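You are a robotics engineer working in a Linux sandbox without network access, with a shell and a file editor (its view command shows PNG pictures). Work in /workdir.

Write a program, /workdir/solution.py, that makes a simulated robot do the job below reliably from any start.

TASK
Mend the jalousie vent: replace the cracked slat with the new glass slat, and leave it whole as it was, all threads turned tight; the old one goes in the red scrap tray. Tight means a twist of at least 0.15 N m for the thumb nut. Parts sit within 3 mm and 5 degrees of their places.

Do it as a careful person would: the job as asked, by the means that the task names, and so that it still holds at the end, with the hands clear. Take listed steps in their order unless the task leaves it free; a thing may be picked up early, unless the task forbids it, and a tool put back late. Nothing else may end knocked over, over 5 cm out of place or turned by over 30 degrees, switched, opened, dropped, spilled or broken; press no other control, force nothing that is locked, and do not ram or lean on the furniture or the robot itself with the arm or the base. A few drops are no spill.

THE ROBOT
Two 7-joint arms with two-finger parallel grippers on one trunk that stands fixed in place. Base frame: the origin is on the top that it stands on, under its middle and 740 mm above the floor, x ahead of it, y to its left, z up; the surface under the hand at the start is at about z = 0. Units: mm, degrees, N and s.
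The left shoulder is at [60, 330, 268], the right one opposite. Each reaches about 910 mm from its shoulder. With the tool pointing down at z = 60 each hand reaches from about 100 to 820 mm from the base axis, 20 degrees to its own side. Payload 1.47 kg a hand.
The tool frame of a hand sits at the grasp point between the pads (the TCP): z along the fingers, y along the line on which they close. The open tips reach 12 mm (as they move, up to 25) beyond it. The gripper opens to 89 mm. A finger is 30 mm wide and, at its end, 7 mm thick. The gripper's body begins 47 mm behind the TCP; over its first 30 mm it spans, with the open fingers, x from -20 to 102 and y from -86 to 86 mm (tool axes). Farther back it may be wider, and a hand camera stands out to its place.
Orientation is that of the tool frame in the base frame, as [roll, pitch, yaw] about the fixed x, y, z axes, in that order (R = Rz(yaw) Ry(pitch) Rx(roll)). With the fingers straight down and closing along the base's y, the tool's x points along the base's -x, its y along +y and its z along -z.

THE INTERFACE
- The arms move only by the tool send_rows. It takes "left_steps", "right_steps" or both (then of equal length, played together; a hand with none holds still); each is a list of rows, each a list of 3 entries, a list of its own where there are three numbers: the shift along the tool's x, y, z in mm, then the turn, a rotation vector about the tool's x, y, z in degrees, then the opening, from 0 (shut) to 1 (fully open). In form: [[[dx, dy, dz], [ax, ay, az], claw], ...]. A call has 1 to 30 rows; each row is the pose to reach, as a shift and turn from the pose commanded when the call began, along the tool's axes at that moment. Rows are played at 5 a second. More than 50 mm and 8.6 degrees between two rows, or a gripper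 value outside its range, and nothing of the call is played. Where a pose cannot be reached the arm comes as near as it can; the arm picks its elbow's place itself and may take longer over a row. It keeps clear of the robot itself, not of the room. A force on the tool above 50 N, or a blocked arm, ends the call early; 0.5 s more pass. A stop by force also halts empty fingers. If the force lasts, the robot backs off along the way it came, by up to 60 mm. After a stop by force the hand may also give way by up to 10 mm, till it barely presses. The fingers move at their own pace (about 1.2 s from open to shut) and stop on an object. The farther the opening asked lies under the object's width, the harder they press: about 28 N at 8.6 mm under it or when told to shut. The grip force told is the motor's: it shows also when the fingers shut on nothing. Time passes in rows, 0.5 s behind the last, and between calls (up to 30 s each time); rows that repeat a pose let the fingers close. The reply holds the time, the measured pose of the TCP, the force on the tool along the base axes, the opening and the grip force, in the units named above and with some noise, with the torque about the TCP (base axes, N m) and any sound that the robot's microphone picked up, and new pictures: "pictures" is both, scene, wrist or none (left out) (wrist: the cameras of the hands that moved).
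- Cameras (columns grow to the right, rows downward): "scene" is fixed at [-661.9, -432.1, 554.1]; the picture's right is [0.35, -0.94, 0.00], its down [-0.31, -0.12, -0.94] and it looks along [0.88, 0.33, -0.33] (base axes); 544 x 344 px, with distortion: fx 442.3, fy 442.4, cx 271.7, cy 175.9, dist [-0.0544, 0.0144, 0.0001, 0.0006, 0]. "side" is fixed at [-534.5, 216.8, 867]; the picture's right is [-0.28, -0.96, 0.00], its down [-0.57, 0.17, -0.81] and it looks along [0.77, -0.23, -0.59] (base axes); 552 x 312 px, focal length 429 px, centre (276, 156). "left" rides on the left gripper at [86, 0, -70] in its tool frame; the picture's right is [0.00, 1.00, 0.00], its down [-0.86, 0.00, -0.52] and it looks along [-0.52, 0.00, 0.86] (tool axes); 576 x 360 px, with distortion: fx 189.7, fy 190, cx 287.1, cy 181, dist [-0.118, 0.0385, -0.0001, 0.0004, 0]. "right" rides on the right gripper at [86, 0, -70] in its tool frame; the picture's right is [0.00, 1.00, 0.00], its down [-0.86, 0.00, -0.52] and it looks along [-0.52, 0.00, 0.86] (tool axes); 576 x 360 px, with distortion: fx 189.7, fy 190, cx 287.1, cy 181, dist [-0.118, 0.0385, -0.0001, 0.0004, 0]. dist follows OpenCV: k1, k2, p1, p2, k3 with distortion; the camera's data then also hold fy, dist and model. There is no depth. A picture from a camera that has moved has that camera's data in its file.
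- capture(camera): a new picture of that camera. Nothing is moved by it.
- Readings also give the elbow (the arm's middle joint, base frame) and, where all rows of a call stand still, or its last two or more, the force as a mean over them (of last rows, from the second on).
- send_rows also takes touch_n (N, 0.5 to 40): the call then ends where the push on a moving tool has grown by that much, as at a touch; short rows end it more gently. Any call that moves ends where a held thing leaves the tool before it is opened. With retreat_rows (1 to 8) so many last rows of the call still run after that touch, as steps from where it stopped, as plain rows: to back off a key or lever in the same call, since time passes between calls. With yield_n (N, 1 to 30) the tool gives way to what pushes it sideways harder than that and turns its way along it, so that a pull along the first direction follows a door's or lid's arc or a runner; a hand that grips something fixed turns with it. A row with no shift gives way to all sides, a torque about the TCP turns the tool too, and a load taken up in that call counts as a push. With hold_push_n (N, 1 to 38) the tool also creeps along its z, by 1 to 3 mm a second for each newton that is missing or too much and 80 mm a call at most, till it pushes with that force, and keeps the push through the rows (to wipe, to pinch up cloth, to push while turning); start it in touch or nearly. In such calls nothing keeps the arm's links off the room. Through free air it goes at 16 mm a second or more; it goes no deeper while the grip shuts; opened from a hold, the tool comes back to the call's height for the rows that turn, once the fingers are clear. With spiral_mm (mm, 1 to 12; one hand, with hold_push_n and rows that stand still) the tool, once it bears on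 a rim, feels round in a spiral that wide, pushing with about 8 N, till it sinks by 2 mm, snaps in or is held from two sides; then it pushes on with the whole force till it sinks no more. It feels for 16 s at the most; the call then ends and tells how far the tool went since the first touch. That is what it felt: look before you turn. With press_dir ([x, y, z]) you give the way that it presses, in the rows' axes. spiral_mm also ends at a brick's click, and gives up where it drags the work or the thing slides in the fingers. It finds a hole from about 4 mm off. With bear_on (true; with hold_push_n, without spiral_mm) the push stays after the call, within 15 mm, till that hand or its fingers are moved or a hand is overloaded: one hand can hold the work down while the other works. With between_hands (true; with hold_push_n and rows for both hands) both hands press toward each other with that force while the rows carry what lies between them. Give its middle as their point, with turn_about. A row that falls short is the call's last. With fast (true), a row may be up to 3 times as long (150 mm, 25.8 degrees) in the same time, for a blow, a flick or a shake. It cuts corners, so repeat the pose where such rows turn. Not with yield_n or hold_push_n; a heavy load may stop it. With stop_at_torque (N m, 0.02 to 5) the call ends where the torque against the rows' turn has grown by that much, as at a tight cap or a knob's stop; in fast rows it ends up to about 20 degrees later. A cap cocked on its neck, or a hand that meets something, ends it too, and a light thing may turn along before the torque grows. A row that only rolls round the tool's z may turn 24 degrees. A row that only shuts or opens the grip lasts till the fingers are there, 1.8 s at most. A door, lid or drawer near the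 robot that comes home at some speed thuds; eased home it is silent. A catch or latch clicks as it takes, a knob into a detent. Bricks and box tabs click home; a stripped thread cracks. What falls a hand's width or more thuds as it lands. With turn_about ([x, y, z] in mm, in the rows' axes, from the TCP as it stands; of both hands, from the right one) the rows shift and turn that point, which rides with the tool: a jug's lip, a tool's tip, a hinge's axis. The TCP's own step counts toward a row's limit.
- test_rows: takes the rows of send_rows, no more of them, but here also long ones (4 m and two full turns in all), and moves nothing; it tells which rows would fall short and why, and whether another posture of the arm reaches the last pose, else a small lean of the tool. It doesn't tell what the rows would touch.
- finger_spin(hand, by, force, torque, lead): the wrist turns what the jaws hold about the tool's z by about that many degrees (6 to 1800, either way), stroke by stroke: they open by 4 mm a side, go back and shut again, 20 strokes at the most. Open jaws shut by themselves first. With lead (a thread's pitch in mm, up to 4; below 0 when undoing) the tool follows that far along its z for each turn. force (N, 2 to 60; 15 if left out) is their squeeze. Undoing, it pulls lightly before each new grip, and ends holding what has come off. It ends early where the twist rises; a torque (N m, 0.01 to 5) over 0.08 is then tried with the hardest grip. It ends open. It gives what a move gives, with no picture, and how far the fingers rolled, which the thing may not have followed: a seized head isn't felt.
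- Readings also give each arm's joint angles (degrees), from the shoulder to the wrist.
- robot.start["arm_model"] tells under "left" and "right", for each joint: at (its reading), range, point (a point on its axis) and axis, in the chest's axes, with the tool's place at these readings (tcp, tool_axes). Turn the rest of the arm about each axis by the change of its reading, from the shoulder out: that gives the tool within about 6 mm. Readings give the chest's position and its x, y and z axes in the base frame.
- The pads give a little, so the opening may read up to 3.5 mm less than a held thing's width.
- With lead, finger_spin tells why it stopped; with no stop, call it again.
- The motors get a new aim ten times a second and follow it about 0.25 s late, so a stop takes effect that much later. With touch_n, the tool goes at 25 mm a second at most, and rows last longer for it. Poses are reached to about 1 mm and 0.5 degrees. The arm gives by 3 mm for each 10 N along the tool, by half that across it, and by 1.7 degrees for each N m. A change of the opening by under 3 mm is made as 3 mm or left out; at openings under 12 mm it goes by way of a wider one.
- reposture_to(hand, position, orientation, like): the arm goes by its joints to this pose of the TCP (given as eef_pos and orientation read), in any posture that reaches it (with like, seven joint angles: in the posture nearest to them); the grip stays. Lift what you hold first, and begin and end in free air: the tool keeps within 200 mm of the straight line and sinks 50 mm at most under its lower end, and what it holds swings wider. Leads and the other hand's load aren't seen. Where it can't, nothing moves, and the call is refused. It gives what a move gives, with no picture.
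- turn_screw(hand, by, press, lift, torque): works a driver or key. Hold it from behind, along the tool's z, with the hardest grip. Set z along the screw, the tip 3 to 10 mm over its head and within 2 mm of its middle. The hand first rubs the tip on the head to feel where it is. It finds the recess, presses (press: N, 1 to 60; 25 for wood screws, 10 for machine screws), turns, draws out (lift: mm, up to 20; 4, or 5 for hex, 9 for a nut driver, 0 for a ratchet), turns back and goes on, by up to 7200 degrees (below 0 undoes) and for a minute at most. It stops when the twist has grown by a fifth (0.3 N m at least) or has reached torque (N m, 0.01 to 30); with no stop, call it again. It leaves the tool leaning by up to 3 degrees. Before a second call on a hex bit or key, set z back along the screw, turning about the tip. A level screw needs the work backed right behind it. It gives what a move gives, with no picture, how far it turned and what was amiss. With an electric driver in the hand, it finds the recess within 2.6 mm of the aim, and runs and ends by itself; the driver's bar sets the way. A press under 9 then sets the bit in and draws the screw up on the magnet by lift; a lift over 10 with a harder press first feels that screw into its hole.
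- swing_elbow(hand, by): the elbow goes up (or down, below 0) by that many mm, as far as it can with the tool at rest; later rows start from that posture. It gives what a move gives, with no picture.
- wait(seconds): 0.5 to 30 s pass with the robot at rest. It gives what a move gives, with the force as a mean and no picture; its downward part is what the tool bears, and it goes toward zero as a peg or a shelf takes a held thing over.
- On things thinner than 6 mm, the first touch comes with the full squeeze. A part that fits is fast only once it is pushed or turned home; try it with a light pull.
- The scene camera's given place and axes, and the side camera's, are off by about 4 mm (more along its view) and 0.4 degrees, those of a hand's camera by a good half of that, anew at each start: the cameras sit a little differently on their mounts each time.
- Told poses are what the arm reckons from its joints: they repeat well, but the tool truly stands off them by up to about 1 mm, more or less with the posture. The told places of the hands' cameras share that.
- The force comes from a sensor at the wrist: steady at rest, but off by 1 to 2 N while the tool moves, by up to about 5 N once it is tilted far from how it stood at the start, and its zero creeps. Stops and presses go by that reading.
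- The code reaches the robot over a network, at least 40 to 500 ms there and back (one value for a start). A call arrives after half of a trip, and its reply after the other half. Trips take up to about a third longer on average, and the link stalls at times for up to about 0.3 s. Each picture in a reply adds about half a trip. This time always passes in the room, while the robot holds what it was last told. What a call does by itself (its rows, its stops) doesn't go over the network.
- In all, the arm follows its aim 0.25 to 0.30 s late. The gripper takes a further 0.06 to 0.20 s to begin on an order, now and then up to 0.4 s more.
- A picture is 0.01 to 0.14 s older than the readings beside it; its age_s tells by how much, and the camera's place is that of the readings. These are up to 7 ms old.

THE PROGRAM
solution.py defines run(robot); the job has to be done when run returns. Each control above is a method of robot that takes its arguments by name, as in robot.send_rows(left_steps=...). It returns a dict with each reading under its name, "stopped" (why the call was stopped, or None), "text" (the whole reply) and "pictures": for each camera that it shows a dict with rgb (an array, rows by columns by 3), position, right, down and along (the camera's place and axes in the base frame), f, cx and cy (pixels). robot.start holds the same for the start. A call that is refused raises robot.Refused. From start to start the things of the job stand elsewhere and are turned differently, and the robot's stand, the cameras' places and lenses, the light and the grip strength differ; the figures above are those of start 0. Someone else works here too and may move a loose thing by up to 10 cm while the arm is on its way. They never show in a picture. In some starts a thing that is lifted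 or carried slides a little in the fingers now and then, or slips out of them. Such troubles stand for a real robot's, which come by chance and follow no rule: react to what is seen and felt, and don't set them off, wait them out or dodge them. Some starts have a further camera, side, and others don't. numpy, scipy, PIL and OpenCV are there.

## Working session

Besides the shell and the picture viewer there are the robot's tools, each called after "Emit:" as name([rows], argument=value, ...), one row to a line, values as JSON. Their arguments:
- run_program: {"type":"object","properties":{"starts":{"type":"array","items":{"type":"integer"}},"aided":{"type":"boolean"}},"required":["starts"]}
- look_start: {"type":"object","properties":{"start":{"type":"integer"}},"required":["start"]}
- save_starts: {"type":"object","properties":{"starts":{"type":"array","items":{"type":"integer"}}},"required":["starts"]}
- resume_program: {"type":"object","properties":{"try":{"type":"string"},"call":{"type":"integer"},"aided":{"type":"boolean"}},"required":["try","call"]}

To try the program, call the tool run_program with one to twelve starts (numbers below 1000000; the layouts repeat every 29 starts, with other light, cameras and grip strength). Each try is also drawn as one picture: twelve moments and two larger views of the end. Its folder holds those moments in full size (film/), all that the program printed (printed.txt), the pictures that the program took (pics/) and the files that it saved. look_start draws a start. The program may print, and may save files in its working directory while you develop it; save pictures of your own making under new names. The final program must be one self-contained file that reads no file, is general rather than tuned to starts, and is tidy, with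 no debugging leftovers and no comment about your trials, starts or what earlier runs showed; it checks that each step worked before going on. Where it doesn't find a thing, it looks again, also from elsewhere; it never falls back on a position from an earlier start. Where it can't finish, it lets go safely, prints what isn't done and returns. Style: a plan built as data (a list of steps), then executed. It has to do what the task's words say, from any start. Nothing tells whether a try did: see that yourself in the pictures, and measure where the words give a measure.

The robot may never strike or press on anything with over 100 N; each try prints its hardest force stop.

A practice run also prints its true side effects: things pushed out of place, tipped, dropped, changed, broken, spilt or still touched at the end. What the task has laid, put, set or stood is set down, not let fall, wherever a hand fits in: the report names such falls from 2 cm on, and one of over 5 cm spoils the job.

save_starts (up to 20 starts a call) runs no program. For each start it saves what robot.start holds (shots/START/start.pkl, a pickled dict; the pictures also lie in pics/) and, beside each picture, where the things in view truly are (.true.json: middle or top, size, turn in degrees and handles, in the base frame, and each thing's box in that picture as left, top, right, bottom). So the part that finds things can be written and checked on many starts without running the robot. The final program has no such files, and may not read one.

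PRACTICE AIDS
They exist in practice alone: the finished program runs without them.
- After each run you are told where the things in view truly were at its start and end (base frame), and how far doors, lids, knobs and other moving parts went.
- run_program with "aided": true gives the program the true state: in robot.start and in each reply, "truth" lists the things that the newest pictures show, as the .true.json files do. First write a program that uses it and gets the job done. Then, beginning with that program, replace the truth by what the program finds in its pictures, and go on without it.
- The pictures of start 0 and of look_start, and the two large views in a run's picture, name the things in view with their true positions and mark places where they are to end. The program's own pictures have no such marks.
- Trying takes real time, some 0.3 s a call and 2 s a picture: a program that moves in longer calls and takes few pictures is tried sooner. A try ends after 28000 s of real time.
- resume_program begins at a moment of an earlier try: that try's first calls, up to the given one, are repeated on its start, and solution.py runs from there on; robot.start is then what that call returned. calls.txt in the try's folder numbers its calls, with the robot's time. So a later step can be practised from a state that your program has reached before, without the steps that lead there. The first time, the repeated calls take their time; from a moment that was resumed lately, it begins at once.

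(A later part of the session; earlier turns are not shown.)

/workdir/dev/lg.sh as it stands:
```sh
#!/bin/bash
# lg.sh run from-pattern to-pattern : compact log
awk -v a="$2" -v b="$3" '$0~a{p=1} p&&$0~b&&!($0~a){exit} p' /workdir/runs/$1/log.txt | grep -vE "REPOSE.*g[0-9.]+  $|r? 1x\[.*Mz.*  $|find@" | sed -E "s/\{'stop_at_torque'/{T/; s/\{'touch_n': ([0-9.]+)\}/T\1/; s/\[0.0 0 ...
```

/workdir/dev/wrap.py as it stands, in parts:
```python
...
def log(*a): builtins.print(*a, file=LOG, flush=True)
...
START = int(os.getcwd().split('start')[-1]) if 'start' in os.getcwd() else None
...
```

Emit:
run_program(starts=[58,59,62,69,77,79,66,84], aided=true)

```text
start 58: the program ran to its end; ended at 684 s after 347 calls; force stops 0; side effects: none; picture: runs/017_start58/film.png
truly, at the start (base frame, mm): jalousie frame middle [419.0, -4.0, 53.0], turned 24.0 degrees; glass slat middle [345.0, -37.0, 44.0], turned 24.0 degrees; glass slat middle [395.0, -14.0, 44.0], turned 24.0 degrees; glass slat middle [145.0, -6.0, 48.0], turned -5.0 degrees; glass slat middle [496.0, 31.0, 44.0], turned 24.0 degrees; keeper bar middle [419.0, -4.0, 87.0], turned 24.0 degrees; thumb nut middle [287.0, -64.0, 100.0], turned 24.0 degrees; thumb nut middle [551.0, 56.0, 100.0], turned 24.0 degrees; cracked slat middle [445.0, 9.0, 44.0], turned 24.0 degrees; red scrap tray top [708.0, -91.0, 4.0], turned 5.0 degrees; leaflet middle [590.0, 310.0, 133.0], turned 1.0 degrees; slat holder middle [145.0, -6.0, 17.0], turned -5.0 degrees
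truly, at the end (base frame, mm): jalousie frame middle [418.0, -3.0, 53.0], turned 25.0 degrees; glass slat middle [345.0, -37.0, 44.0], turned 25.0 degrees; glass slat middle [395.0, -14.0, 44.0], turned 25.0 degrees; glass slat middle [445.0, 8.0, 44.0], turned 25.0 degrees; glass slat middle [495.0, 32.0, 44.0], turned 25.0 degrees; keeper bar middle [419.0, -3.0, 86.0], turned 25.0 degrees; thumb nut middle [286.0, -64.0, 100.0], turned -168.0 degrees; thumb nut middle [550.0, 57.0, 100.0], turned 131.0 degrees; cracked slat middle [711.0, -93.0, 7.0], turned -9.0 degrees; red scrap tray top [708.0, -91.0, 4.0], turned 5.0 degrees; leaflet middle [590.0, 310.0, 133.0], turned 1.0 degrees

start 59: the program ran to its end; ended at 770 s after 399 calls; force stops 0; side effects: none; picture: runs/017_start59/film.png
truly, at the start (base frame, mm): jalousie frame middle [491.0, -16.0, 53.0], turned -10.0 degrees; glass slat middle [411.0, -2.0, 44.0], turned -10.0 degrees; glass slat middle [465.0, -11.0, 44.0], turned -10.0 degrees; glass slat middle [205.0, -60.0, 48.0], turned 34.0 degrees; glass slat middle [574.0, -30.0, 44.0], turned -10.0 degrees; keeper bar middle [491.0, -16.0, 87.0], turned -10.0 degrees; thumb nut middle [348.0, 9.0, 100.0], turned -10.0 degrees; thumb nut middle [634.0, -41.0, 100.0], turned -10.0 degrees; cracked slat middle [520.0, -21.0, 44.0], turned -10.0 degrees; red scrap tray top [890.0, 70.0, 4.0], turned 30.0 degrees; leaflet middle [551.0, 236.0, 133.0], turned 3.0 degrees; slat holder middle [205.0, -60.0, 17.0], turned 34.0 degrees
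truly, at the end (base frame, mm): jalousie frame middle [490.0, -16.0, 53.0], turned -10.0 degrees; glass slat middle [411.0, -2.0, 44.0], turned -10.0 degrees; glass slat middle [465.0, -11.0, 44.0], turned -10.0 degrees; glass slat middle [519.0, -20.0, 44.0], turned 170.0 degrees; glass slat middle [573.0, -30.0, 44.0], turned -10.0 degrees; keeper bar middle [491.0, -16.0, 86.0], turned -10.0 degrees; thumb nut middle [348.0, 9.0, 100.0], turned -99.0 degrees; thumb nut middle [633.0, -41.0, 100.0], turned 5.0 degrees; cracked slat middle [896.0, 76.0, 7.0], turned 32.0 degrees; red scrap tray top [886.0, 70.0, 4.0], turned 31.0 degrees; leaflet middle [550.0, 310.0, 133.0], turned 3.0 degrees
  trouble: something is in the way
  trouble: the cracked slat slipped out of the fingers

start 62: the program ran to its end; ended at 1182 s after 603 calls; force stops 0; side effects: none; picture: runs/017_start62/film.png
truly, at the start (base frame, mm): jalousie frame middle [554.0, -101.0, 53.0], turned -8.0 degrees; glass slat middle [474.0, -89.0, 44.0], turned -8.0 degrees; glass slat middle [529.0, -97.0, 44.0], turned -8.0 degrees; glass slat middle [246.0, -72.0, 48.0], turned -5.0 degrees; glass slat middle [638.0, -113.0, 44.0], turned -8.0 degrees; keeper bar middle [554.0, -101.0, 87.0], turned -8.0 degrees; thumb nut middle [411.0, -80.0, 100.0], turned -8.0 degrees; thumb nut middle [698.0, -121.0, 100.0], turned -8.0 degrees; cracked slat middle [583.0, -105.0, 44.0], turned -8.0 degrees; red scrap tray top [871.0, 157.0, 4.0], turned 6.0 degrees; leaflet middle [446.0, 296.0, 133.0], turned -5.0 degrees; slat holder middle [246.0, -72.0, 17.0], turned -5.0 degrees
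truly, at the end (base frame, mm): jalousie frame middle [554.0, -101.0, 53.0], turned -8.0 degrees; glass slat middle [474.0, -89.0, 44.0], turned -8.0 degrees; glass slat middle [529.0, -97.0, 44.0], turned -8.0 degrees; glass slat middle [583.0, -106.0, 44.0], turned 172.0 degrees; glass slat middle [638.0, -113.0, 44.0], turned -8.0 degrees; keeper bar middle [555.0, -100.0, 86.0], turned -8.0 degrees; thumb nut middle [411.0, -80.0, 100.0], turned -47.0 degrees; thumb nut middle [698.0, -122.0, 100.0], turned 154.0 degrees; cracked slat middle [872.0, 156.0, 7.0], turned 147.0 degrees; red scrap tray top [870.0, 157.0, 4.0], turned 6.0 degrees; leaflet middle [458.0, 319.0, 133.0], turned 1.0 degrees
  trouble: the cracked slat isn't seen in its place
  trouble: the left hand stopped in row 1 (left hand): the held thing 
  trouble: the jaws shut to 66 mm, not on the cracked slat
  trouble: the jaws shut to 67 mm, not on the cracked slat
  trouble: the scrap tray has moved

start 69: the program ran to its end; ended at 935 s after 469 calls; force stops 0; side effects: none; picture: runs/017_start69/film.png
truly, at the start (base frame, mm): jalousie frame middle [302.0, 193.0, 53.0], turned -31.0 degrees; glass slat middle [233.0, 235.0, 44.0], turned -31.0 degrees; glass slat middle [280.0, 207.0, 44.0], turned -31.0 degrees; glass slat middle [326.0, 430.0, 48.0], turned -121.0 degrees; glass slat middle [374.0, 149.0, 44.0], turned -31.0 degrees; keeper bar middle [302.0, 193.0, 87.0], turned -31.0 degrees; thumb nut middle [178.0, 269.0, 100.0], turned -31.0 degrees; thumb nut middle [426.0, 118.0, 100.0], turned -31.0 degrees; cracked slat middle [327.0, 178.0, 44.0], turned -31.0 degrees; red scrap tray top [464.0, -277.0, 4.0], turned -125.0 degrees;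 leaflet middle [646.0, 152.0, 133.0], turned -102.0 degrees; slat holder middle [326.0, 430.0, 17.0], turned -121.0 degrees; scrap tray middle [464.0, -277.0, 18.0], turned -125.0 degrees
truly, at the end (base frame, mm): jalousie frame middle [301.0, 191.0, 53.0], turned -31.0 degrees; glass slat middle [232.0, 233.0, 44.0], turned -31.0 degrees; glass slat middle [279.0, 204.0, 44.0], turned -31.0 degrees; glass slat middle [326.0, 175.0, 44.0], turned -31.0 degrees; glass slat middle [373.0, 147.0, 44.0], turned -31.0 degrees; keeper bar middle [301.0, 191.0, 86.0], turned -31.0 degrees; thumb nut middle [177.0, 266.0, 100.0], turned -175.0 degrees; thumb nut middle [425.0, 115.0, 100.0], turned 135.0 degrees; cracked slat middle [459.0, -280.0, 7.0], turned 45.0 degrees; red scrap tray top [464.0, -277.0, 4.0], turned -125.0 degrees; leaflet middle [646.0, 152.0, 133.0], turned -102.0 degrees; scrap tray middle [464.0, -277.0, 18.0], turned -125.0 degrees
  trouble: the right arm falls short

start 77: the program ran to its end; ended at 649 s after 350 calls; force stops 0; side effects: none; picture: runs/017_start77/film.png
truly, at the start (base frame, mm): jalousie frame middle [275.0, 207.0, 53.0], turned -76.0 degrees; glass slat middle [256.0, 285.0, 44.0], turned -76.0 degrees; glass slat middle [269.0, 232.0, 44.0], turned -76.0 degrees; glass slat middle [251.0, 518.0, 48.0], turned -126.0 degrees; glass slat middle [295.0, 125.0, 44.0], turned -76.0 degrees; keeper bar middle [275.0, 207.0, 87.0], turned -76.0 degrees; thumb nut middle [241.0, 348.0, 100.0], turned -76.0 degrees; thumb nut middle [310.0, 66.0, 100.0], turned -76.0 degrees; cracked slat middle [282.0, 179.0, 44.0], turned -76.0 degrees; red scrap tray top [291.0, -231.0, 4.0], turned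 -104.0 degrees; leaflet middle [618.0, 180.0, 133.0], turned -90.0 degrees; slat holder middle [251.0, 518.0, 17.0], turned -126.0 degrees; scrap tray middle [291.0, -231.0, 18.0], turned -104.0 degrees
truly, at the end (base frame, mm): jalousie frame middle [274.0, 206.0, 53.0], turned -76.0 degrees; glass slat middle [255.0, 285.0, 44.0], turned -76.0 degrees; glass slat middle [268.0, 231.0, 44.0], turned -76.0 degrees; glass slat middle [138.0, 34.0, 3.0], turned -174.0 degrees; glass slat middle [294.0, 124.0, 44.0], turned -76.0 degrees; keeper bar middle [507.0, -107.0, 6.0], turned -76.0 degrees; thumb nut middle [107.0, 134.0, 8.0], turned 141.0 degrees; thumb nut middle [399.0, -41.0, 8.0], turned 45.0 degrees; cracked slat middle [302.0, -243.0, 7.0], turned 74.0 degrees; red scrap tray top [291.0, -231.0, 4.0], turned -104.0 degrees; leaflet middle [618.0, 180.0, 133.0], turned -90.0 degrees
  trouble: the new slat stops 34 mm short of its seat
  trouble: the new slat stops 39 mm short of its seat
  trouble: the new slat stops 38 mm short of its seat
  trouble: the new slat stops 37 mm short of its seat
Not done: fit the new slat; put the keeper bar back; tighten the first

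start 79: the program ran to its end; ended at 695 s after 354 calls; force stops 0; side effects: none; picture: runs/017_start79/film.png
truly, at the start (base frame, mm): jalousie frame middle [642.0, -34.0, 53.0], turned 66.0 degrees; glass slat middle [610.0, -108.0, 44.0], turned 66.0 degrees; glass slat middle [632.0, -58.0, 44.0], turned 66.0 degrees; glass slat middle [195.0, -77.0, 48.0], turned -24.0 degrees; glass slat middle [676.0, 43.0, 44.0], turned 66.0 degrees; keeper bar middle [642.0, -34.0, 87.0], turned 66.0 degrees; thumb nut middle [584.0, -167.0, 100.0], turned 66.0 degrees; thumb nut middle [701.0, 98.0, 100.0], turned 66.0 degrees; cracked slat middle [654.0, -8.0, 44.0], turned 66.0 degrees; red scrap tray top [873.0, 4.0, 4.0], turned 3.0 degrees; leaflet middle [629.0, 326.0, 133.0], turned -5.0 degrees; slat holder middle [195.0, -77.0, 17.0], turned -24.0 degrees
truly, at the end (base frame, mm): jalousie frame middle [642.0, -34.0, 53.0], turned 66.0 degrees; glass slat middle [609.0, -108.0, 44.0], turned 66.0 degrees; glass slat middle [631.0, -58.0, 44.0], turned 66.0 degrees; glass slat middle [653.0, -7.0, 44.0], turned 66.0 degrees; glass slat middle [676.0, 43.0, 44.0], turned 66.0 degrees; keeper bar middle [642.0, -35.0, 86.0], turned 66.0 degrees; thumb nut middle [583.0, -167.0, 100.0], turned -136.0 degrees; thumb nut middle [700.0, 99.0, 100.0], turned -7.0 degrees; cracked slat middle [887.0, 4.0, 7.0], turned -178.0 degrees; red scrap tray top [874.0, 4.0, 4.0], turned 3.0 degrees; leaflet middle [629.0, 326.0, 133.0], turned -5.0 degrees
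  trouble: the scrap tray has moved

start 66: the program ran to its end; ended at 901 s after 468 calls; force stops 0; side effects: none; picture: runs/017_start66/film.png
truly, at the start (base frame, mm): jalousie frame middle [209.0, -184.0, 53.0], turned -70.0 degrees; glass slat middle [181.0, -108.0, 44.0], turned -70.0 degrees; glass slat middle [200.0, -160.0, 44.0], turned -70.0 degrees; glass slat middle [115.0, 123.0, 48.0], turned -32.0 degrees; glass slat middle [238.0, -263.0, 44.0], turned -70.0 degrees; keeper bar middle [209.0, -184.0, 87.0], turned -70.0 degrees; thumb nut middle [159.0, -48.0, 100.0], turned -70.0 degrees; thumb nut middle [259.0, -320.0, 100.0], turned -70.0 degrees; cracked slat middle [219.0, -211.0, 44.0], turned -70.0 degrees; red scrap tray top [470.0, -468.0, 4.0], turned -59.0 degrees; leaflet middle [521.0, -44.0, 133.0], turned -30.0 degrees; scrap tray middle [470.0, -468.0, 18.0], turned -59.0 degrees
truly, at the end (base frame, mm): jalousie frame middle [209.0, -183.0, 53.0], turned -70.0 degrees; glass slat middle [181.0, -107.0, 44.0], turned -70.0 degrees; glass slat middle [200.0, -159.0, 44.0], turned -70.0 degrees; glass slat middle [219.0, -210.0, 44.0], turned -70.0 degrees; glass slat middle [238.0, -262.0, 44.0], turned -70.0 degrees; keeper bar middle [209.0, -183.0, 86.0], turned -70.0 degrees; thumb nut middle [159.0, -47.0, 100.0], turned 21.0 degrees; thumb nut middle [258.0, -319.0, 100.0], turned 133.0 degrees; cracked slat middle [474.0, -474.0, 7.0], turned -61.0 degrees; red scrap tray top [470.0, -463.0, 4.0], turned -58.0 degrees; leaflet middle [495.0, -92.0, 133.0], turned -28.0 degrees; scrap tray middle [470.0, -463.0, 18.0], turned -58.0 degrees
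  trouble: it found no way there; nothing moved
  trouble: the first nut slipped out of the fingers
  trouble: the first nut isn't seen in its place
  trouble: the first nut stops 15 mm short of its seat
  trouble: the second nut has moved

start 84: the program ran to its end; ended at 716 s after 363 calls; force stops 0; side effects: none; picture: runs/017_start84/film.png
truly, at the start (base frame, mm): jalousie frame middle [464.0, 1.0, 53.0], turned 45.0 degrees; glass slat middle [407.0, -56.0, 44.0], turned 45.0 degrees; glass slat middle [446.0, -17.0, 44.0], turned 45.0 degrees; glass slat middle [207.0, 94.0, 48.0], turned -33.0 degrees; glass slat middle [524.0, 61.0, 44.0], turned 45.0 degrees; keeper bar middle [464.0, 1.0, 87.0], turned 45.0 degrees; thumb nut middle [362.0, -101.0, 100.0], turned 45.0 degrees; thumb nut middle [567.0, 104.0, 100.0], turned 45.0 degrees; cracked slat middle [485.0, 22.0, 44.0], turned 45.0 degrees; red scrap tray top [885.0, -65.0, 4.0], turned -23.0 degrees; slat holder middle [207.0, 94.0, 17.0], turned -33.0 degrees; leaflet middle [617.0, 308.0, 133.0], turned -2.0 degrees
truly, at the end (base frame, mm): jalousie frame middle [463.0, 3.0, 53.0], turned 45.0 degrees; glass slat middle [406.0, -54.0, 44.0], turned 45.0 degrees; glass slat middle [445.0, -15.0, 44.0], turned 45.0 degrees; glass slat middle [484.0, 24.0, 44.0], turned -135.0 degrees; glass slat middle [523.0, 63.0, 44.0], turned 45.0 degrees; keeper bar middle [464.0, 2.0, 86.0], turned 45.0 degrees; thumb nut middle [361.0, -100.0, 100.0], turned -117.0 degrees; thumb nut middle [566.0, 106.0, 100.0], turned -57.0 degrees; cracked slat middle [897.0, -69.0, 7.0], turned -22.0 degrees; red scrap tray top [885.0, -65.0, 4.0], turned -23.0 degrees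; leaflet middle [617.0, 308.0, 133.0], turned -2.0 degrees
  trouble: the left hand stopped (left hand): the arm was blocked (upp
```

```bash
cd /workdir
cat > dev/tr.sh <<'E'
#!/bin/bash
# tr.sh run [before] [width] [max]: context of each trouble
grep -vE "^   (find|blue)" /workdir/runs/$1/log.txt | sed -E "s/\{'stop_at_torque'/{T/; s/\{'touch_n': ([0-9.]+)\}/T\1/; s/\[0.0 0.0 /[/; s/the force on the tool changed by as much as w/touch/; s/ t[0-9]+ / /; s/ Mz-?0.0[0-9]//; s/ tilt0.0 *$//" | grep -m ${4:-20} -B ${2:-3} -E "trouble" | cut -c1-${3:-150}
E
chmod +x dev/tr.sh; for s in 59 69 79 84; do echo "== $s"; dev/tr.sh 017_start$s 4 220; done
```

```text
== 59
125 l REPOSE dq1 -> [639.4 140.9 89.1] F[0.0 0.1 -0.7] g28.1  
   jaws@126 second nut d[-1.2 -0.0 -0.0 -0.0 -1.5 -0.0] s1.00 n49 f0.99 a441 err[-0.7 0.0 0.7 0.0] tilt1/1
127 l 1x[1.8 0.1 0.7][0 -1 0] -> [640.8 140.4 87.0] F[0.0 -0.1 -0.8] g28.1  
128 l 13x[1.5 0.0 50.6] T6-> [640.6 140.1 56.8] F[-0.3 0.1 -0.9] g28.1 STOP touch 
##   trouble: something is in the way
--
173 l 23x[57.6 -0.9 -68.3] T7-> [593.5 23.0 154.5] F[-0.3 0.0 -1.6] g5.9  
   put cracked slat in Tray cost0.5 seat[925.5 89.1 6.5 -60.3] tilt52 sweep0
174 l REPOSE dq1 -> [618.6 9.3 201.9] F[-0.1 -0.1 -1.7] g5.9  
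175 l REPOSE dq43 -> [681.6 61.1 95.8] F[-1.0 -1.6 -1.4] g0.0 STOP the held thing left the tool; the commanded p 
##   trouble: the cracked slat slipped out of the fingers
== 69
   jaws@296 first nut d[1.7 -0.0 -0.0 -0.0 1.3 -0.0] s0.47 n23 f0.93 a442 err[1.0 -0.7 0.9 -0.0] tilt1/2
297 r 1x[-2.1 1.2 -0.1][-0 2 -0] -> [175.6 267.5 170.0] F[-0.2 -0.3 -1.3] g28.1  
298 r 8x[-1.4 0.5 31.1][-0 1 -0] T6-> [175.1 266.7 164.8] F[0.1 -0.4 -1.0] g28.1  ['right hand out of reach, approached as far as the arm can: row 3 (row 3: the arm would meet the other arm; short by 6.0 mm and 0.0 degre
299 r 8x[1.7 -0.4 -31.1][0 -1 0] -> [176.1 267.3 196.0] F[-0.3 -0.6 -1.1] g28.1  
##   trouble: the right arm falls short
== 79
164 REFUSED reposture_to it found no way there; nothing moved [17 68 7 48 -60 24 -25]
165 l REPOSE dq1 -> [864.0 116.7 160.0] F[-0.4 0.2 -0.9] g6.1  
166 l REPOSE dq1 -> [868.2 43.6 126.3] F[-0.2 0.6 -0.5] g6.1  
   follow@167 scrap tray far d[19.0 13.2 0.2 2.5] s0.61 n70 f1.00 a47201 err[-2.4 1.5 0.0]
##   trouble: the scrap tray has moved
== 84
211 l 1x[0.0] -> [190.4 68.5 90.4] F[0.4 1.0 1.7] g6.0  
212 l 14x[-18.9 0.0 -52.0] T7-> [190.9 68.7 145.7] F[0.2 0.6 -1.7] g6.0  
   put new slat in Clips cost0.1 seat[472.1 9.6 12.4 135.2] tilt31 sweep0
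213 l REPOSE dq5 -> [158.6 130.1 237.1] F[0.3 0.6 -1.5] g6.0 STOP the arm was blocked (upper arm on something o ['the left upper arm leant on something, up to 60 N']
##   trouble: the left hand stopped (left hand): the arm was blocked (upper arm on something outside); the commanded pose is now the measured one
```

```bash
cd /workdir; dev/lg.sh 017_start77 "fit the new slat" "XXX" 150 | head -42
```

```text
## fit the new slat
   pick new slat from Holder by left cost0.0 grasp[59 0 74 -0 55 0] way[1.0] sweep70
189 l 3x[0.0][0 0 35] -> [296.5 486.0 138.7] F[-0.4 -0.1 0.0] g17.6  
191 l 3x[0.0][0 0 -35] -> [296.6 485.9 138.6] F[-0.2 0.3 0.1] g17.6  
   follow@190 slat holder far d[-0.9 -2.6 0.3 0.0] s0.73 n146 f0.99 a4112 err[-0.1 0.3 0.2] tilt0/0
193 l 13x[41.1 0.1 29.4] T6-> [298.6 484.5 88.7] F[-0.5 0.1 0.2] g17.6  
   follow@194 slat holder d[0.0 -0.1 -0.0 -0.1] s0.75 n93 f0.99 a3794 err[-0.0 0.3 0.1] tilt0/0
199 l 3x[4.2 0.5 2.3] T5-> [299.2 483.1 84.0] F[-0.3 0.0 0.1] g17.6  
201 l 14x[-45.5 -0.2 -31.8] T7-> [298.9 482.9 139.5] F[-0.3 0.0 -1.9] g6.0  
   put new slat in Clips cost0.0 seat[276.1 196.1 12.6 14.3] tilt31 sweep0
   follow@204 vent far d[-0.7 1.7 -0.2 -0.4] s0.60 n285 f0.00 a0 err[0.0 -0.0 -0.1] tilt0/0
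   jaws@204 new slat d[-0.8 -0.1 0.7 -0.1 0.5 -0.1] s0.35 n12 f0.73 a469 err[-1.1 -1.8 3.2 0.4] tilt31/31
206 l 12x[36.7 -0.1 25.8] T6-> [350.4 153.0 114.5] F[-0.4 -0.2 -1.6] g6.0  
   follow@207 vent d[0.3 -0.9 -0.2 0.5] s0.42 n192 f0.00 a0 err[-0.8 -0.5 0.4] tilt0/0
   jaws@207 new slat d[-0.1 -0.1 0.1 -0.0 -0.0 -0.0] s0.40 n14 f0.79 a537 err[-1.2 -1.6 3.5 -0.0] tilt31/31
212 l 16x[31.3 -0.4 22.6] T6-> [346.3 158.3 103.3] F[-3.6 0.1 -2.0] Mz-0.12 g6.0 STOP touch 
##   trouble: the new slat stops 34 mm short of its seat
213 l 15x[-48.2 0.0 -33.1] T7-> [355.6 129.3 153.8] F[-0.4 -0.1 -1.7] g6.0  
   put new slat in Clips cost0.4 seat[276.7 196.7 12.1 14.4] tilt31 sweep0
   follow@215 vent far d[-0.1 1.4 0.1 -0.6] s0.62 n304 f0.00 a0 err[0.5 -0.1 -0.2] tilt0/0
   jaws@215 new slat d[-0.1 -0.1 -0.2 -0.1 0.2 -0.0] s0.43 n15 f0.75 a478 err[-1.1 -1.6 3.8 -0.4] tilt31/31
217 l 11x[36.0 0.5 24.8] T6-> [350.1 151.7 114.8] F[-0.4 -0.3 -1.7] g6.0  
   follow@218 vent d[0.2 -0.9 0.1 0.4] s0.44 n200 f0.00 a0 err[-0.3 -0.5 0.2] tilt0/0
   jaws@218 new slat d[1.2 -0.1 -0.5 -0.0 -1.3 -0.0] s0.49 n17 f0.86 a590 err[-1.0 -1.5 3.2 -0.8] tilt31/31
223 l 16x[31.3 0.7 22.3] T6-> [349.0 155.7 109.1] F[-0.8 0.8 0.4] Mz-0.13 g6.0 STOP touch 
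##   trouble: the new slat stops 39 mm short of its seat
224 l 13x[-42.3 -0.2 -28.9] T7-> [356.9 130.4 153.4] F[-0.4 0.1 -1.7] g6.0  
   put new slat in Clips cost0.5 seat[277.1 196.7 12.4 14.2] tilt31 sweep0
   follow@227 vent far d[-0.7 0.8 0.2 -0.2] s0.57 n273 f0.00 a0 err[0.2 0.4 0.0] tilt0/0
   jaws@227 new slat d[1.0 -0.1 -1.3 -0.0 -0.3 -0.0] s0.77 n27 f0.77 a509 err[-0.6 -4.1 6.3 -0.8] tilt32/31
229 l 11x[36.1 0.5 25.0] T6-> [349.7 152.2 115.6] F[-0.5 0.4 -1.6] g6.0  
   follow@230 vent d[0.1 -0.3 -0.3 0.4] s0.42 n188 f0.00 a0 err[-0.1 0.2 0.4] tilt0/0
   jaws@230 new slat d[0.8 0.0 -0.7 0.0 -0.4 0.0] s0.71 n27 f0.78 a536 err[-1.0 -2.9 5.4 -0.2] tilt32/31
235 l 16x[32.1 -0.0 21.8] T6-> [349.2 156.4 109.2] F[-1.2 1.4 0.3] Mz-0.20 g6.0 STOP touch 
##   trouble: the new slat stops 38 mm short of its seat
236 l 13x[-43.0 -0.4 -28.5] T7-> [355.7 130.9 153.4] F[-0.6 0.0 -1.9] g6.0  
   put new slat in Clips cost1.5 seat[277.4 197.5 12.4 14.4] tilt31 sweep0
   follow@238 vent far d[0.2 0.1 -0.0 -0.6] s0.60 n283 f0.00 a0 err[0.1 0.1 -0.2] tilt0/0
   jaws@238 new slat d[1.0 0.0 -0.5 0.0 -0.8 -0.0] s0.75 n26 f0.78 a503 err[0.2 -3.4 5.2 -1.1] tilt32/31
240 l 11x[37.2 0.5 23.0] T6-> [350.9 152.1 115.7] F[-0.5 -0.3 -1.7] g6.0  
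   follow@241 vent d[0.4 -0.5 0.1 0.4] s0.47 n206 f0.00 a0 err[-0.3 -0.4 0.3] tilt0/0
   jaws@241 new slat d[-0.9 -0.0 0.8 -0.0 0.6 -0.0] s0.68 n24 f0.86 a573 err[-0.5 -3.8 5.8 0.2] tilt32/31
```

```bash
cd /workdir; dev/lg.sh 017_start62 "lay the cracked" "fit the new" 150 | grep -vE "^[0-9]+ [lr] 7x|^[0-9]+ [lr] 4x|measure@|REPOSE" | head -70
```

```text
## lay the cracked slat in the scrap tray
   pick cracked slat from Clips by right cost0.6 grasp[-31 0 80 -0 -20 -0] way[0.5 -0.1 0.9] sweep0
   follow@155 vent far d[1.2 -0.1 -0.3 -0.0] s0.68 n542 f0.00 a0 err[1.7 0.2 -0.5] tilt0/0
157 r 22x[-29.7 0.3 80.3] T6-> [603.6 -139.6 84.7] F[0.3 -0.2 0.7] g18.1  
   follow@158 vent d[0.1 -0.1 -0.0 0.1] s0.55 n368 f0.00 a0 err[1.8 0.1 -0.4] tilt0/0
163 r 3x[-3.0 0.5 5.0] T5-> [601.5 -139.4 80.0] F[0.3 -0.2 0.3] g18.1  
165 r 23x[30.8 -0.3 -86.0] T7-> [647.9 -146.8 158.4] F[0.2 -0.1 -1.3] g6.1  
   put cracked slat in Tray None
   jaws@167 cracked slat d[-0.6 -0.4 -0.3 0.1 0.8 -0.4] s0.53 n27 f0.80 a762 err[0.4 -0.1 -0.2 -0.4] tilt13/12
175 l 17x[-0.2 -0.3 50.2] T5-> [480.6 124.4 185.4] F[0.8 -1.1 0.5] g18.1  
182 r 10x[-50.0] -> [480.2 7.8 213.9] F[0.2 -0.1 0.2] g18.1  
   put cracked slat in Tray None
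184 REFUSED reposture_to it found no way there; nothing moved [-63 -3 72 132 59 58 -118]
   jaws@187 cracked slat d[-0.2 -0.0 0.1 -0.0 0.2 -0.0] s0.07 n2 f0.80 a451 err[0.1 6.4 -1.0 -1.0] tilt105/100
193 r 17x[0.1 -0.4 50.8] T5-> [480.4 41.8 163.0] F[-0.1 -0.2 0.7] g18.1  
200 l 10x[-50.0] -> [479.9 154.2 231.5] F[1.3 -1.0 0.6] Mz-0.14 g18.1  
   put cracked slat in Tray None
   jaws@204 cracked slat d[0.0 -0.0 0.0 -0.0] s0.00 n0 f0.21 a128 NO err[2.1 6.5 1.7 28.8] tilt80/104
210 l 17x[-0.3 -0.4 49.9] T5-> [483.4 116.2 281.1] F[1.5 -1.0 0.7] Mz-0.25 g18.1  
217 r 10x[-50.0] -> [441.3 17.3 262.7] F[0.0 -0.1 0.3] g18.1  
   put cracked slat in Table cost4.2 seat[702.2 104.3 5.3 -68.4] tilt50 sweep0
   jaws@223 cracked slat d[-2.5 -0.4 -1.6 0.0 1.9 -0.3] s0.85 n39 f0.82 a1054 err[-5.0 1.3 2.4 1.9] tilt50/50
225 l 14x[-1.4 41.2 32.8] T6-> [627.2 123.2 65.4] F[-0.6 -0.4 -1.1] g6.1  
229 l 9x[0.9 0.0 -26.0] T8-> [608.8 115.5 72.7] F[-0.5 -0.5 0.3] g26.0  
230 l 12x[1.0 -35.1 -29.7] T7-> [608.8 116.2 118.4] F[-0.5 -0.5 0.0] g26.0  
##   trouble: the cracked slat isn't seen in its place
   lost@237 cracked slat [676.0 91.1 2.4 -69.5] s0.84 n296 f1.00 a10860 err[0.0 0.1 -0.6 -0.5] tilt90/91
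   pick cracked slat from Anywhere by left cost0.3 grasp[-35 -17 38 90 0 0] way[-0.0 -0.0 1.0] sweep0
   confirm@240 cracked slat d[-0.2 0.5 0.4 -0.1 -0.1 0.1] s0.92 n105 f1.00 a12785 err[-0.4 0.1 -0.1 -0.6] tilt90/90
242 l 14x[-0.2 -0.3 54.8] T6-> [687.8 58.0 25.0] F[-0.3 -0.1 0.4] g87.6  
   confirm@243 cracked slat d[-0.1 -0.0 0.4 -0.5 -0.0 -0.0] s0.94 n88 f0.99 a13453 err[-0.3 0.0 -0.3 -0.5] tilt90/90
247 l 3x[0.3 -0.0 5.0] T5-> [687.7 58.8 19.2] F[-0.1 0.0 0.2] g87.6  
248 l 1x[0.0] -> [689.4 56.9 23.6] F[-1.2 -0.1 1.9] g65.9 STOP the held thing left the tool; the commanded p 
##   trouble: the left hand stopped in row 1 (left hand): the held thing left the tool; the commanded pose is now the measured one
250 l 15x[-0.6 0.9 -56.1] T7-> [689.1 56.7 79.5] F[-0.4 -0.3 0.1] g87.1  
   pick cracked slat from Anywhere by left cost0.4 grasp[-35 -17 38 90 0 0] way[-0.0 -0.0 1.0] sweep0
   confirm@252 cracked slat d[0.8 -0.1 -5.7 0.1 1.3 -0.5] s1.00 n114 f1.00 a12855 err[-1.0 -0.4 -0.7 15.7] tilt90/91
254 l 14x[-0.7 -0.7 55.7] T6-> [663.4 123.3 23.2] F[-0.6 -0.2 0.1] g87.1  
   confirm@255 cracked slat d[0.4 0.6 -5.8 0.1 1.0 0.0] s0.84 n79 f1.00 a13619 err[-1.2 0.1 -0.0 15.4] tilt90/91
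260 l 3x[-0.2 -0.7 4.6] T5-> [664.2 123.8 19.5] F[-0.5 -0.1 0.1] g87.1  
##   trouble: the jaws shut to 66 mm, not on the cracked slat
263 l 14x[0.3 0.2 -55.0] T7-> [663.4 124.7 74.7] F[-0.6 0.0 -0.1] g86.7  
   lost@271 cracked slat [683.7 90.0 4.5 -68.1] s0.87 n273 f0.99 a15176 err[0.7 -0.0 1.5 -1.1] tilt90/85
   pick cracked slat from Anywhere by left cost0.7 grasp[-35 -17 38 90 0 0] way[0.1 0.0 1.0] sweep0
   confirm@274 cracked slat d[-1.2 0.5 0.7 3.6 0.1 -0.9] s0.99 n112 f1.00 a12282 err[-0.4 0.8 -0.3 -1.1] tilt90/89
276 l 14x[-0.2 0.8 54.9] T6-> [671.6 122.7 25.9] F[-0.5 0.0 0.3] g86.3  
   confirm@277 cracked slat d[-1.3 0.8 0.7 4.0 0.1 -1.0] s0.93 n105 f1.00 a12974 err[-0.4 0.8 -0.3 -1.1] tilt90/89
282 l 3x[-0.3 -0.6 5.0] T5-> [672.0 123.8 21.7] F[-0.6 0.1 0.6] g86.7  
##   trouble: the jaws shut to 66 mm, not on the cracked slat
285 l 15x[1.1 -0.0 -59.4] T7-> [676.5 125.3 80.5] F[-0.6 0.0 0.1] g87.1  
   lost@293 cracked slat [678.8 87.5 2.8 -67.7] s0.86 n284 f1.00 a15025 err[0.8 -0.5 -0.2 31.3] tilt90/91
   pick cracked slat from Anywhere by left cost1.2 grasp[35 -17 38 90 0 0] way[1.0] sweep0
   confirm@296 cracked slat d[0.0 0.7 -0.5 0.5 -0.1 -0.2] s0.87 n102 f0.98 a9801 err[0.3 -0.7 -0.5 31.4] tilt90/91
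298 l 14x[0.2 0.4 55.0] T6-> [665.4 120.5 24.3] F[-1.0 0.2 0.1] g87.1  
   confirm@299 cracked slat d[0.0 0.1 -0.7 0.8 -0.1 0.2] s0.80 n94 f0.96 a9706 err[0.2 -0.7 0.3 31.4] tilt90/90
304 l 3x[0.2 -0.5 5.1] T5-> [665.1 120.1 19.3] F[-1.0 0.2 0.4] g87.1  
##   trouble: the jaws shut to 67 mm, not on the cracked slat
307 l 14x[-0.1 0.1 -55.4] T7-> [665.8 121.2 75.3] F[-1.0 0.2 0.4] g87.1  
   lost@315 cracked slat [678.7 86.4 3.5 -67.3] s0.90 n292 f1.00 a15157 err[1.7 -0.6 0.5 -9.3] tilt90/93
   pick cracked slat from Anywhere by left cost1.5 grasp[35 -17 38 90 0 0] way[1.0] sweep0
   confirm@318 cracked slat d[-3.0 2.2 -1.0 0.8 0.1 -0.2] s0.94 n111 f1.00 a9681 err[-0.4 1.7 -1.2 -9.4] tilt90/92
320 l 14x[0.4 0.5 55.0] T6-> [693.2 54.0 25.8] F[-0.9 0.1 0.6] g87.1  
   confirm@321 cracked slat d[-1.5 2.0 -1.3 2.0 0.0 0.2] s0.93 n109 f1.00 a9959 err[-0.1 0.3 -0.2 -9.4] tilt90/91
326 l 3x[-0.3 -0.3 4.8] T5-> [692.7 55.1 21.4] F[-0.9 0.0 0.2] g87.1  
##   trouble: the jaws shut to 67 mm, not on the cracked slat
329 l 15x[0.4 0.0 -59.8] T7-> [695.6 56.8 80.9] F[-1.2 0.2 0.2] g86.3  
   lost@337 cracked slat [676.0 85.6 4.5 -68.0] s0.87 n286 f1.00 a15078 err[1.0 -0.4 1.5 -25.0] tilt90/94
   pick cracked slat from Anywhere by left cost1.9 grasp[35 -17 38 90 0 0] way[0.1 0.0 1.0] sweep0
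   confirm@340 cracked slat d[0.6 3.6 -0.6 2.1 0.0 0.4] s0.75 n88 f0.89 a8525 err[0.6 -1.3 -0.7 -25.1] tilt90/92
342 l 14x[0.5 0.5 55.5] T6-> [663.6 119.7 25.2] F[-0.8 -0.1 0.3] g86.3  
```

```bash
cd /workdir; dev/lg.sh 017_start62 "^342 " "fit the new" 130 | grep -vE "^[0-9]+ [lr] 7x|^[0-9]+ [lr] 4x|measure@|REPOSE|confirm" | head -40; grep -E "^(24[7-9]|26[0-2]|28[2-4]) " runs/017_start62/log.txt | cut -c1-150; cat dev/pics.py | head -20
```

```text
342 l 14x[0.5 0.5 55.5] T6-> [663.6 119.7 25.2] F[-0.8 -0.1 0.3] g86.3  
348 l 3x[0.1 0.3 4.6] T5-> [664.1 119.4 20.9] F[-0.8 0.0 0.2] g86.3  
##   trouble: the jaws shut to 66 mm, not on the cracked slat
351 l 15x[-0.1 0.1 -60.0] T7-> [667.7 121.5 81.7] F[-0.8 0.3 0.3] g87.1  
   lost@359 cracked slat [673.3 84.4 3.0 112.2] s0.86 n299 f0.99 a12431 err[0.3 -0.6 0.0 -9.8] tilt90/90
   pick cracked slat from Anywhere by left cost1.5 grasp[-42 -12 38 88 -20 -20] way[-0.2 0.4 0.9] sweep0
364 l 14x[-0.8 -0.0 55.4] T6-> [656.5 125.4 20.2] F[0.1 0.1 0.6] g87.1  
370 l 3x[-0.1 0.1 5.2] T5-> [657.9 124.6 17.2] F[-0.6 1.2 3.9] g87.6  
372 l 14x[0.1 -0.2 -54.8] T7-> [648.8 145.3 64.4] F[-0.1 -0.2 -1.2] g74.8  
   put cracked slat in Tray None
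   jaws@375 cracked slat d[-2.5 4.6 -0.4 -0.1 0.3 5.3] s0.82 n81 f1.00 a8942 err[-1.0 1.4 0.2 8.8] tilt46/134
378 r 3x[-3.4 12.2 0.3][2 0 5] -> [486.9 -9.8 287.6] F[0.3 -0.5 1.0] g18.1  
382 r 17x[0.0 -0.4 49.9] T5-> [493.8 30.1 258.3] F[0.4 -0.6 1.1] g18.1  
389 l 10x[-50.0] -> [464.9 163.2 289.2] F[0.4 0.1 0.8] g86.3  
   put cracked slat in Tray None
   jaws@393 cracked slat d[0.6 0.1 -0.0 0.0 0.4 -0.0] s0.55 n44 f0.76 a404 err[-0.4 0.5 -0.7 0.1] tilt1/0
401 l 17x[0.6 -0.5 49.6] T5-> [479.0 120.6 178.5] F[0.2 0.4 0.3] g17.6  
408 r 10x[-50.0] -> [480.5 21.8 227.0] F[0.4 -0.5 1.0] g18.1  
   put cracked slat in Tray cost2.2 seat[958.6 178.6 6.5 -92.8] tilt52 sweep0
411 REFUSED reposture_to it found no way there; nothing moved [52 53 -61 66 14 34 -67]
413 REFUSED reposture_to it found no way there; nothing moved [52 53 -61 66 14 34 -67]
   follow@417 scrap tray far d[-55.7 -20.6 1.2 2.7] s0.57 n69 f0.99 a62021 err[-1.0 -1.3 0.9] tilt0/0
##   trouble: the scrap tray has moved
   put cracked slat in Tray cost2.0 seat[904.6 155.6 7.7 -90.1] tilt52 sweep0
   follow@420 scrap tray far d[-0.7 0.1 -1.4 -1.5] s0.81 n127 f0.96 a27026 err[-1.7 -1.3 -0.6] tilt0/0
   jaws@420 cracked slat d[-1.6 -0.4 0.6 -0.1 0.7 -0.3] s0.34 n28 f0.84 a560 err[-0.5 -0.5 0.1 0.4] tilt52/52
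422 l 15x[12.0 44.7 32.6] T6-> [839.9 124.3 67.7] F[-0.7 0.5 -1.5] g6.1  
   follow@423 scrap tray d[0.7 1.2 -0.3 0.3] s0.68 n74 f0.90 a15295 err[-1.1 -0.0 -0.2] tilt0/0
   jaws@423 cracked slat d[0.3 0.2 -0.0 0.1 -0.6 0.2] s0.73 n58 f0.75 a502 err[-0.9 0.2 -0.8 -0.9] tilt52/52
428 l 11x[3.4 11.9 8.9] T3.0-> [842.0 124.9 54.4] F[0.1 0.5 1.0] g6.1  
431 l 9x[-8.9 0.0 -24.4] T8-> [821.2 125.4 68.2] F[-0.6 0.7 0.1] Mz-0.10 g26.0  
432 l 15x[-12.0 -44.3 -32.6] T7-> [821.4 125.5 124.8] F[-0.8 0.4 0.1] g26.0  
247 t499 l 3x[0.3 -0.0 5.0] {'touch_n': 5}-> [687.7 58.8 19.2] F[-0.1 0.0 0.2] Mz0.02 g87.6  
248 t501 l 1x[0.0 0.0 0.0] -> [689.4 56.9 23.6] F[-1.2 -0.1 1.9] Mz0.03 g65.9 STOP the held thing left the tool; the commanded p 
249 t503 l 1x[0.0 0.0 0.0] -> [689.5 57.2 23.3] F[-0.3 -0.1 0.2] Mz0.00 g87.1  
260 t523 l 3x[-0.2 -0.7 4.6] {'touch_n': 5}-> [664.2 123.8 19.5] F[-0.5 -0.1 0.1] Mz0.01 g87.1  
261 t525 l 1x[0.0 0.0 0.0] -> [665.5 123.4 24.6] F[-1.3 0.1 6.3] Mz0.02 g66.4  
262 t527 l 1x[0.0 0.0 0.0] -> [665.1 123.5 24.9] F[-0.6 -0.1 0.3] Mz0.01 g86.3  
282 t569 l 3x[-0.3 -0.6 5.0] {'touch_n': 5}-> [672.0 123.8 21.7] F[-0.6 0.1 0.6] Mz0.02 g86.7  
283 t571 l 1x[0.0 0.0 0.0] -> [672.5 123.7 22.3] F[0.0 0.1 2.9] Mz0.02 g65.9  
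284 t573 l 1x[0.0 0.0 0.0] -> [672.1 123.6 21.4] F[-0.4 0.0 0.3] Mz0.01 g87.1  
# pics.py run tag... : montage of logged pictures
import sys; sys.path.insert(0,'/workdir/dev')
from vis import *
L={l['tag']:l for l in load(sys.argv[1])}
ims=[]
for t in sys.argv[2:]:
    if t not in L: print('no',t,[k for k in L if abs(int(k)-int(t))<8]); continue
    im=L[t]['pic']['rgb'][:,:,::-1].astype(np.uint8).copy(); im=cv2.resize(im,(576,360)); cv2.putText(im,t,(4,16),0,.55,(0,255,255),1); ims.append(im)
while len(ims)%2: ims.append(ims[0]*0)
cv2.imwrite('/workdir/view/m.png',np.vstack([np.hstack(ims[i:i+2]) for i in range(0,len(ims),2)]))
```

```bash
cd /workdir; for s in 58 59 62 69 77 79 66 84; do echo -n "$s: "; grep "find@" runs/017_start$s/log.txt | head -5 | sed -E 's/ *find@[0-9]+ //; s/ tilt.*//; s/\[[-0-9. ]+\] s/ s/' | tr '\n' ';'; echo; done; grep -n "find@" runs/017_start62/log.txt | head -2; python3 dev/pics.py 017_start62 5 6 7 8
```

```text
58: vent  s0.43 n1458 err[2.4 -0.5 0.3];scrap tray  s0.60 n389 ;leaflet  s0.30 n306 err[-10.9 -3.3 0.6];slat holder  s0.50 n102 ;
59: vent  s0.50 n1811 err[0.3 -1.4 -0.1];scrap tray  s0.67 n222 ;leaflet None;slat holder  s0.63 n162 ;leaflet None;
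62: vent  s0.43 n1414 err[5.3 2.9 -0.5];scrap tray  s0.28 n95 ;leaflet  s0.31 n368 err[3.2 6.7 0.7];slat holder  s0.35 n93 ;
69: vent  s0.41 n1377 err[4.9 1.4 -0.5];scrap tray  s0.39 n229 err[3.2 0.6 -0.2];leaflet  s0.39 n427 err[0.7 2.0 -0.5];slat holder  s0.48 n166 ;
77: vent  s0.48 n1618 err[-1.4 -0.4 -0.0];scrap tray  s0.48 n324 ;leaflet  s0.17 n136 err[-76.8 -715.0 0.0];slat holder  s0.47 n144 ;
79: vent  s0.41 n1276 err[1.1 -0.4 0.2];scrap tray  s0.33 n76 ;leaflet  s0.21 n227 err[0.5 -2.3 0.3];slat holder  s0.46 n110 ;
66: vent  s0.36 n938 err[3.3 -0.6 -0.4];scrap tray  s0.38 n221 ;leaflet  s0.29 n307 err[1.6 -4.0 1.0];slat holder  s0.45 n121 ;
84: vent  s0.41 n1423 err[3.9 1.0 0.1];scrap tray  s0.35 n116 ;leaflet  s0.37 n366 err[4.3 1.3 0.1];slat holder  s0.42 n113 ;
6:   find@8 vent [559.3 -98.1 0.0 -8.5] s0.43 n1414 err[5.3 2.9 -0.5] tilt0/0
7:   find@8 scrap tray [924.0 180.3 0.0 4.2] s0.28 n95 
```

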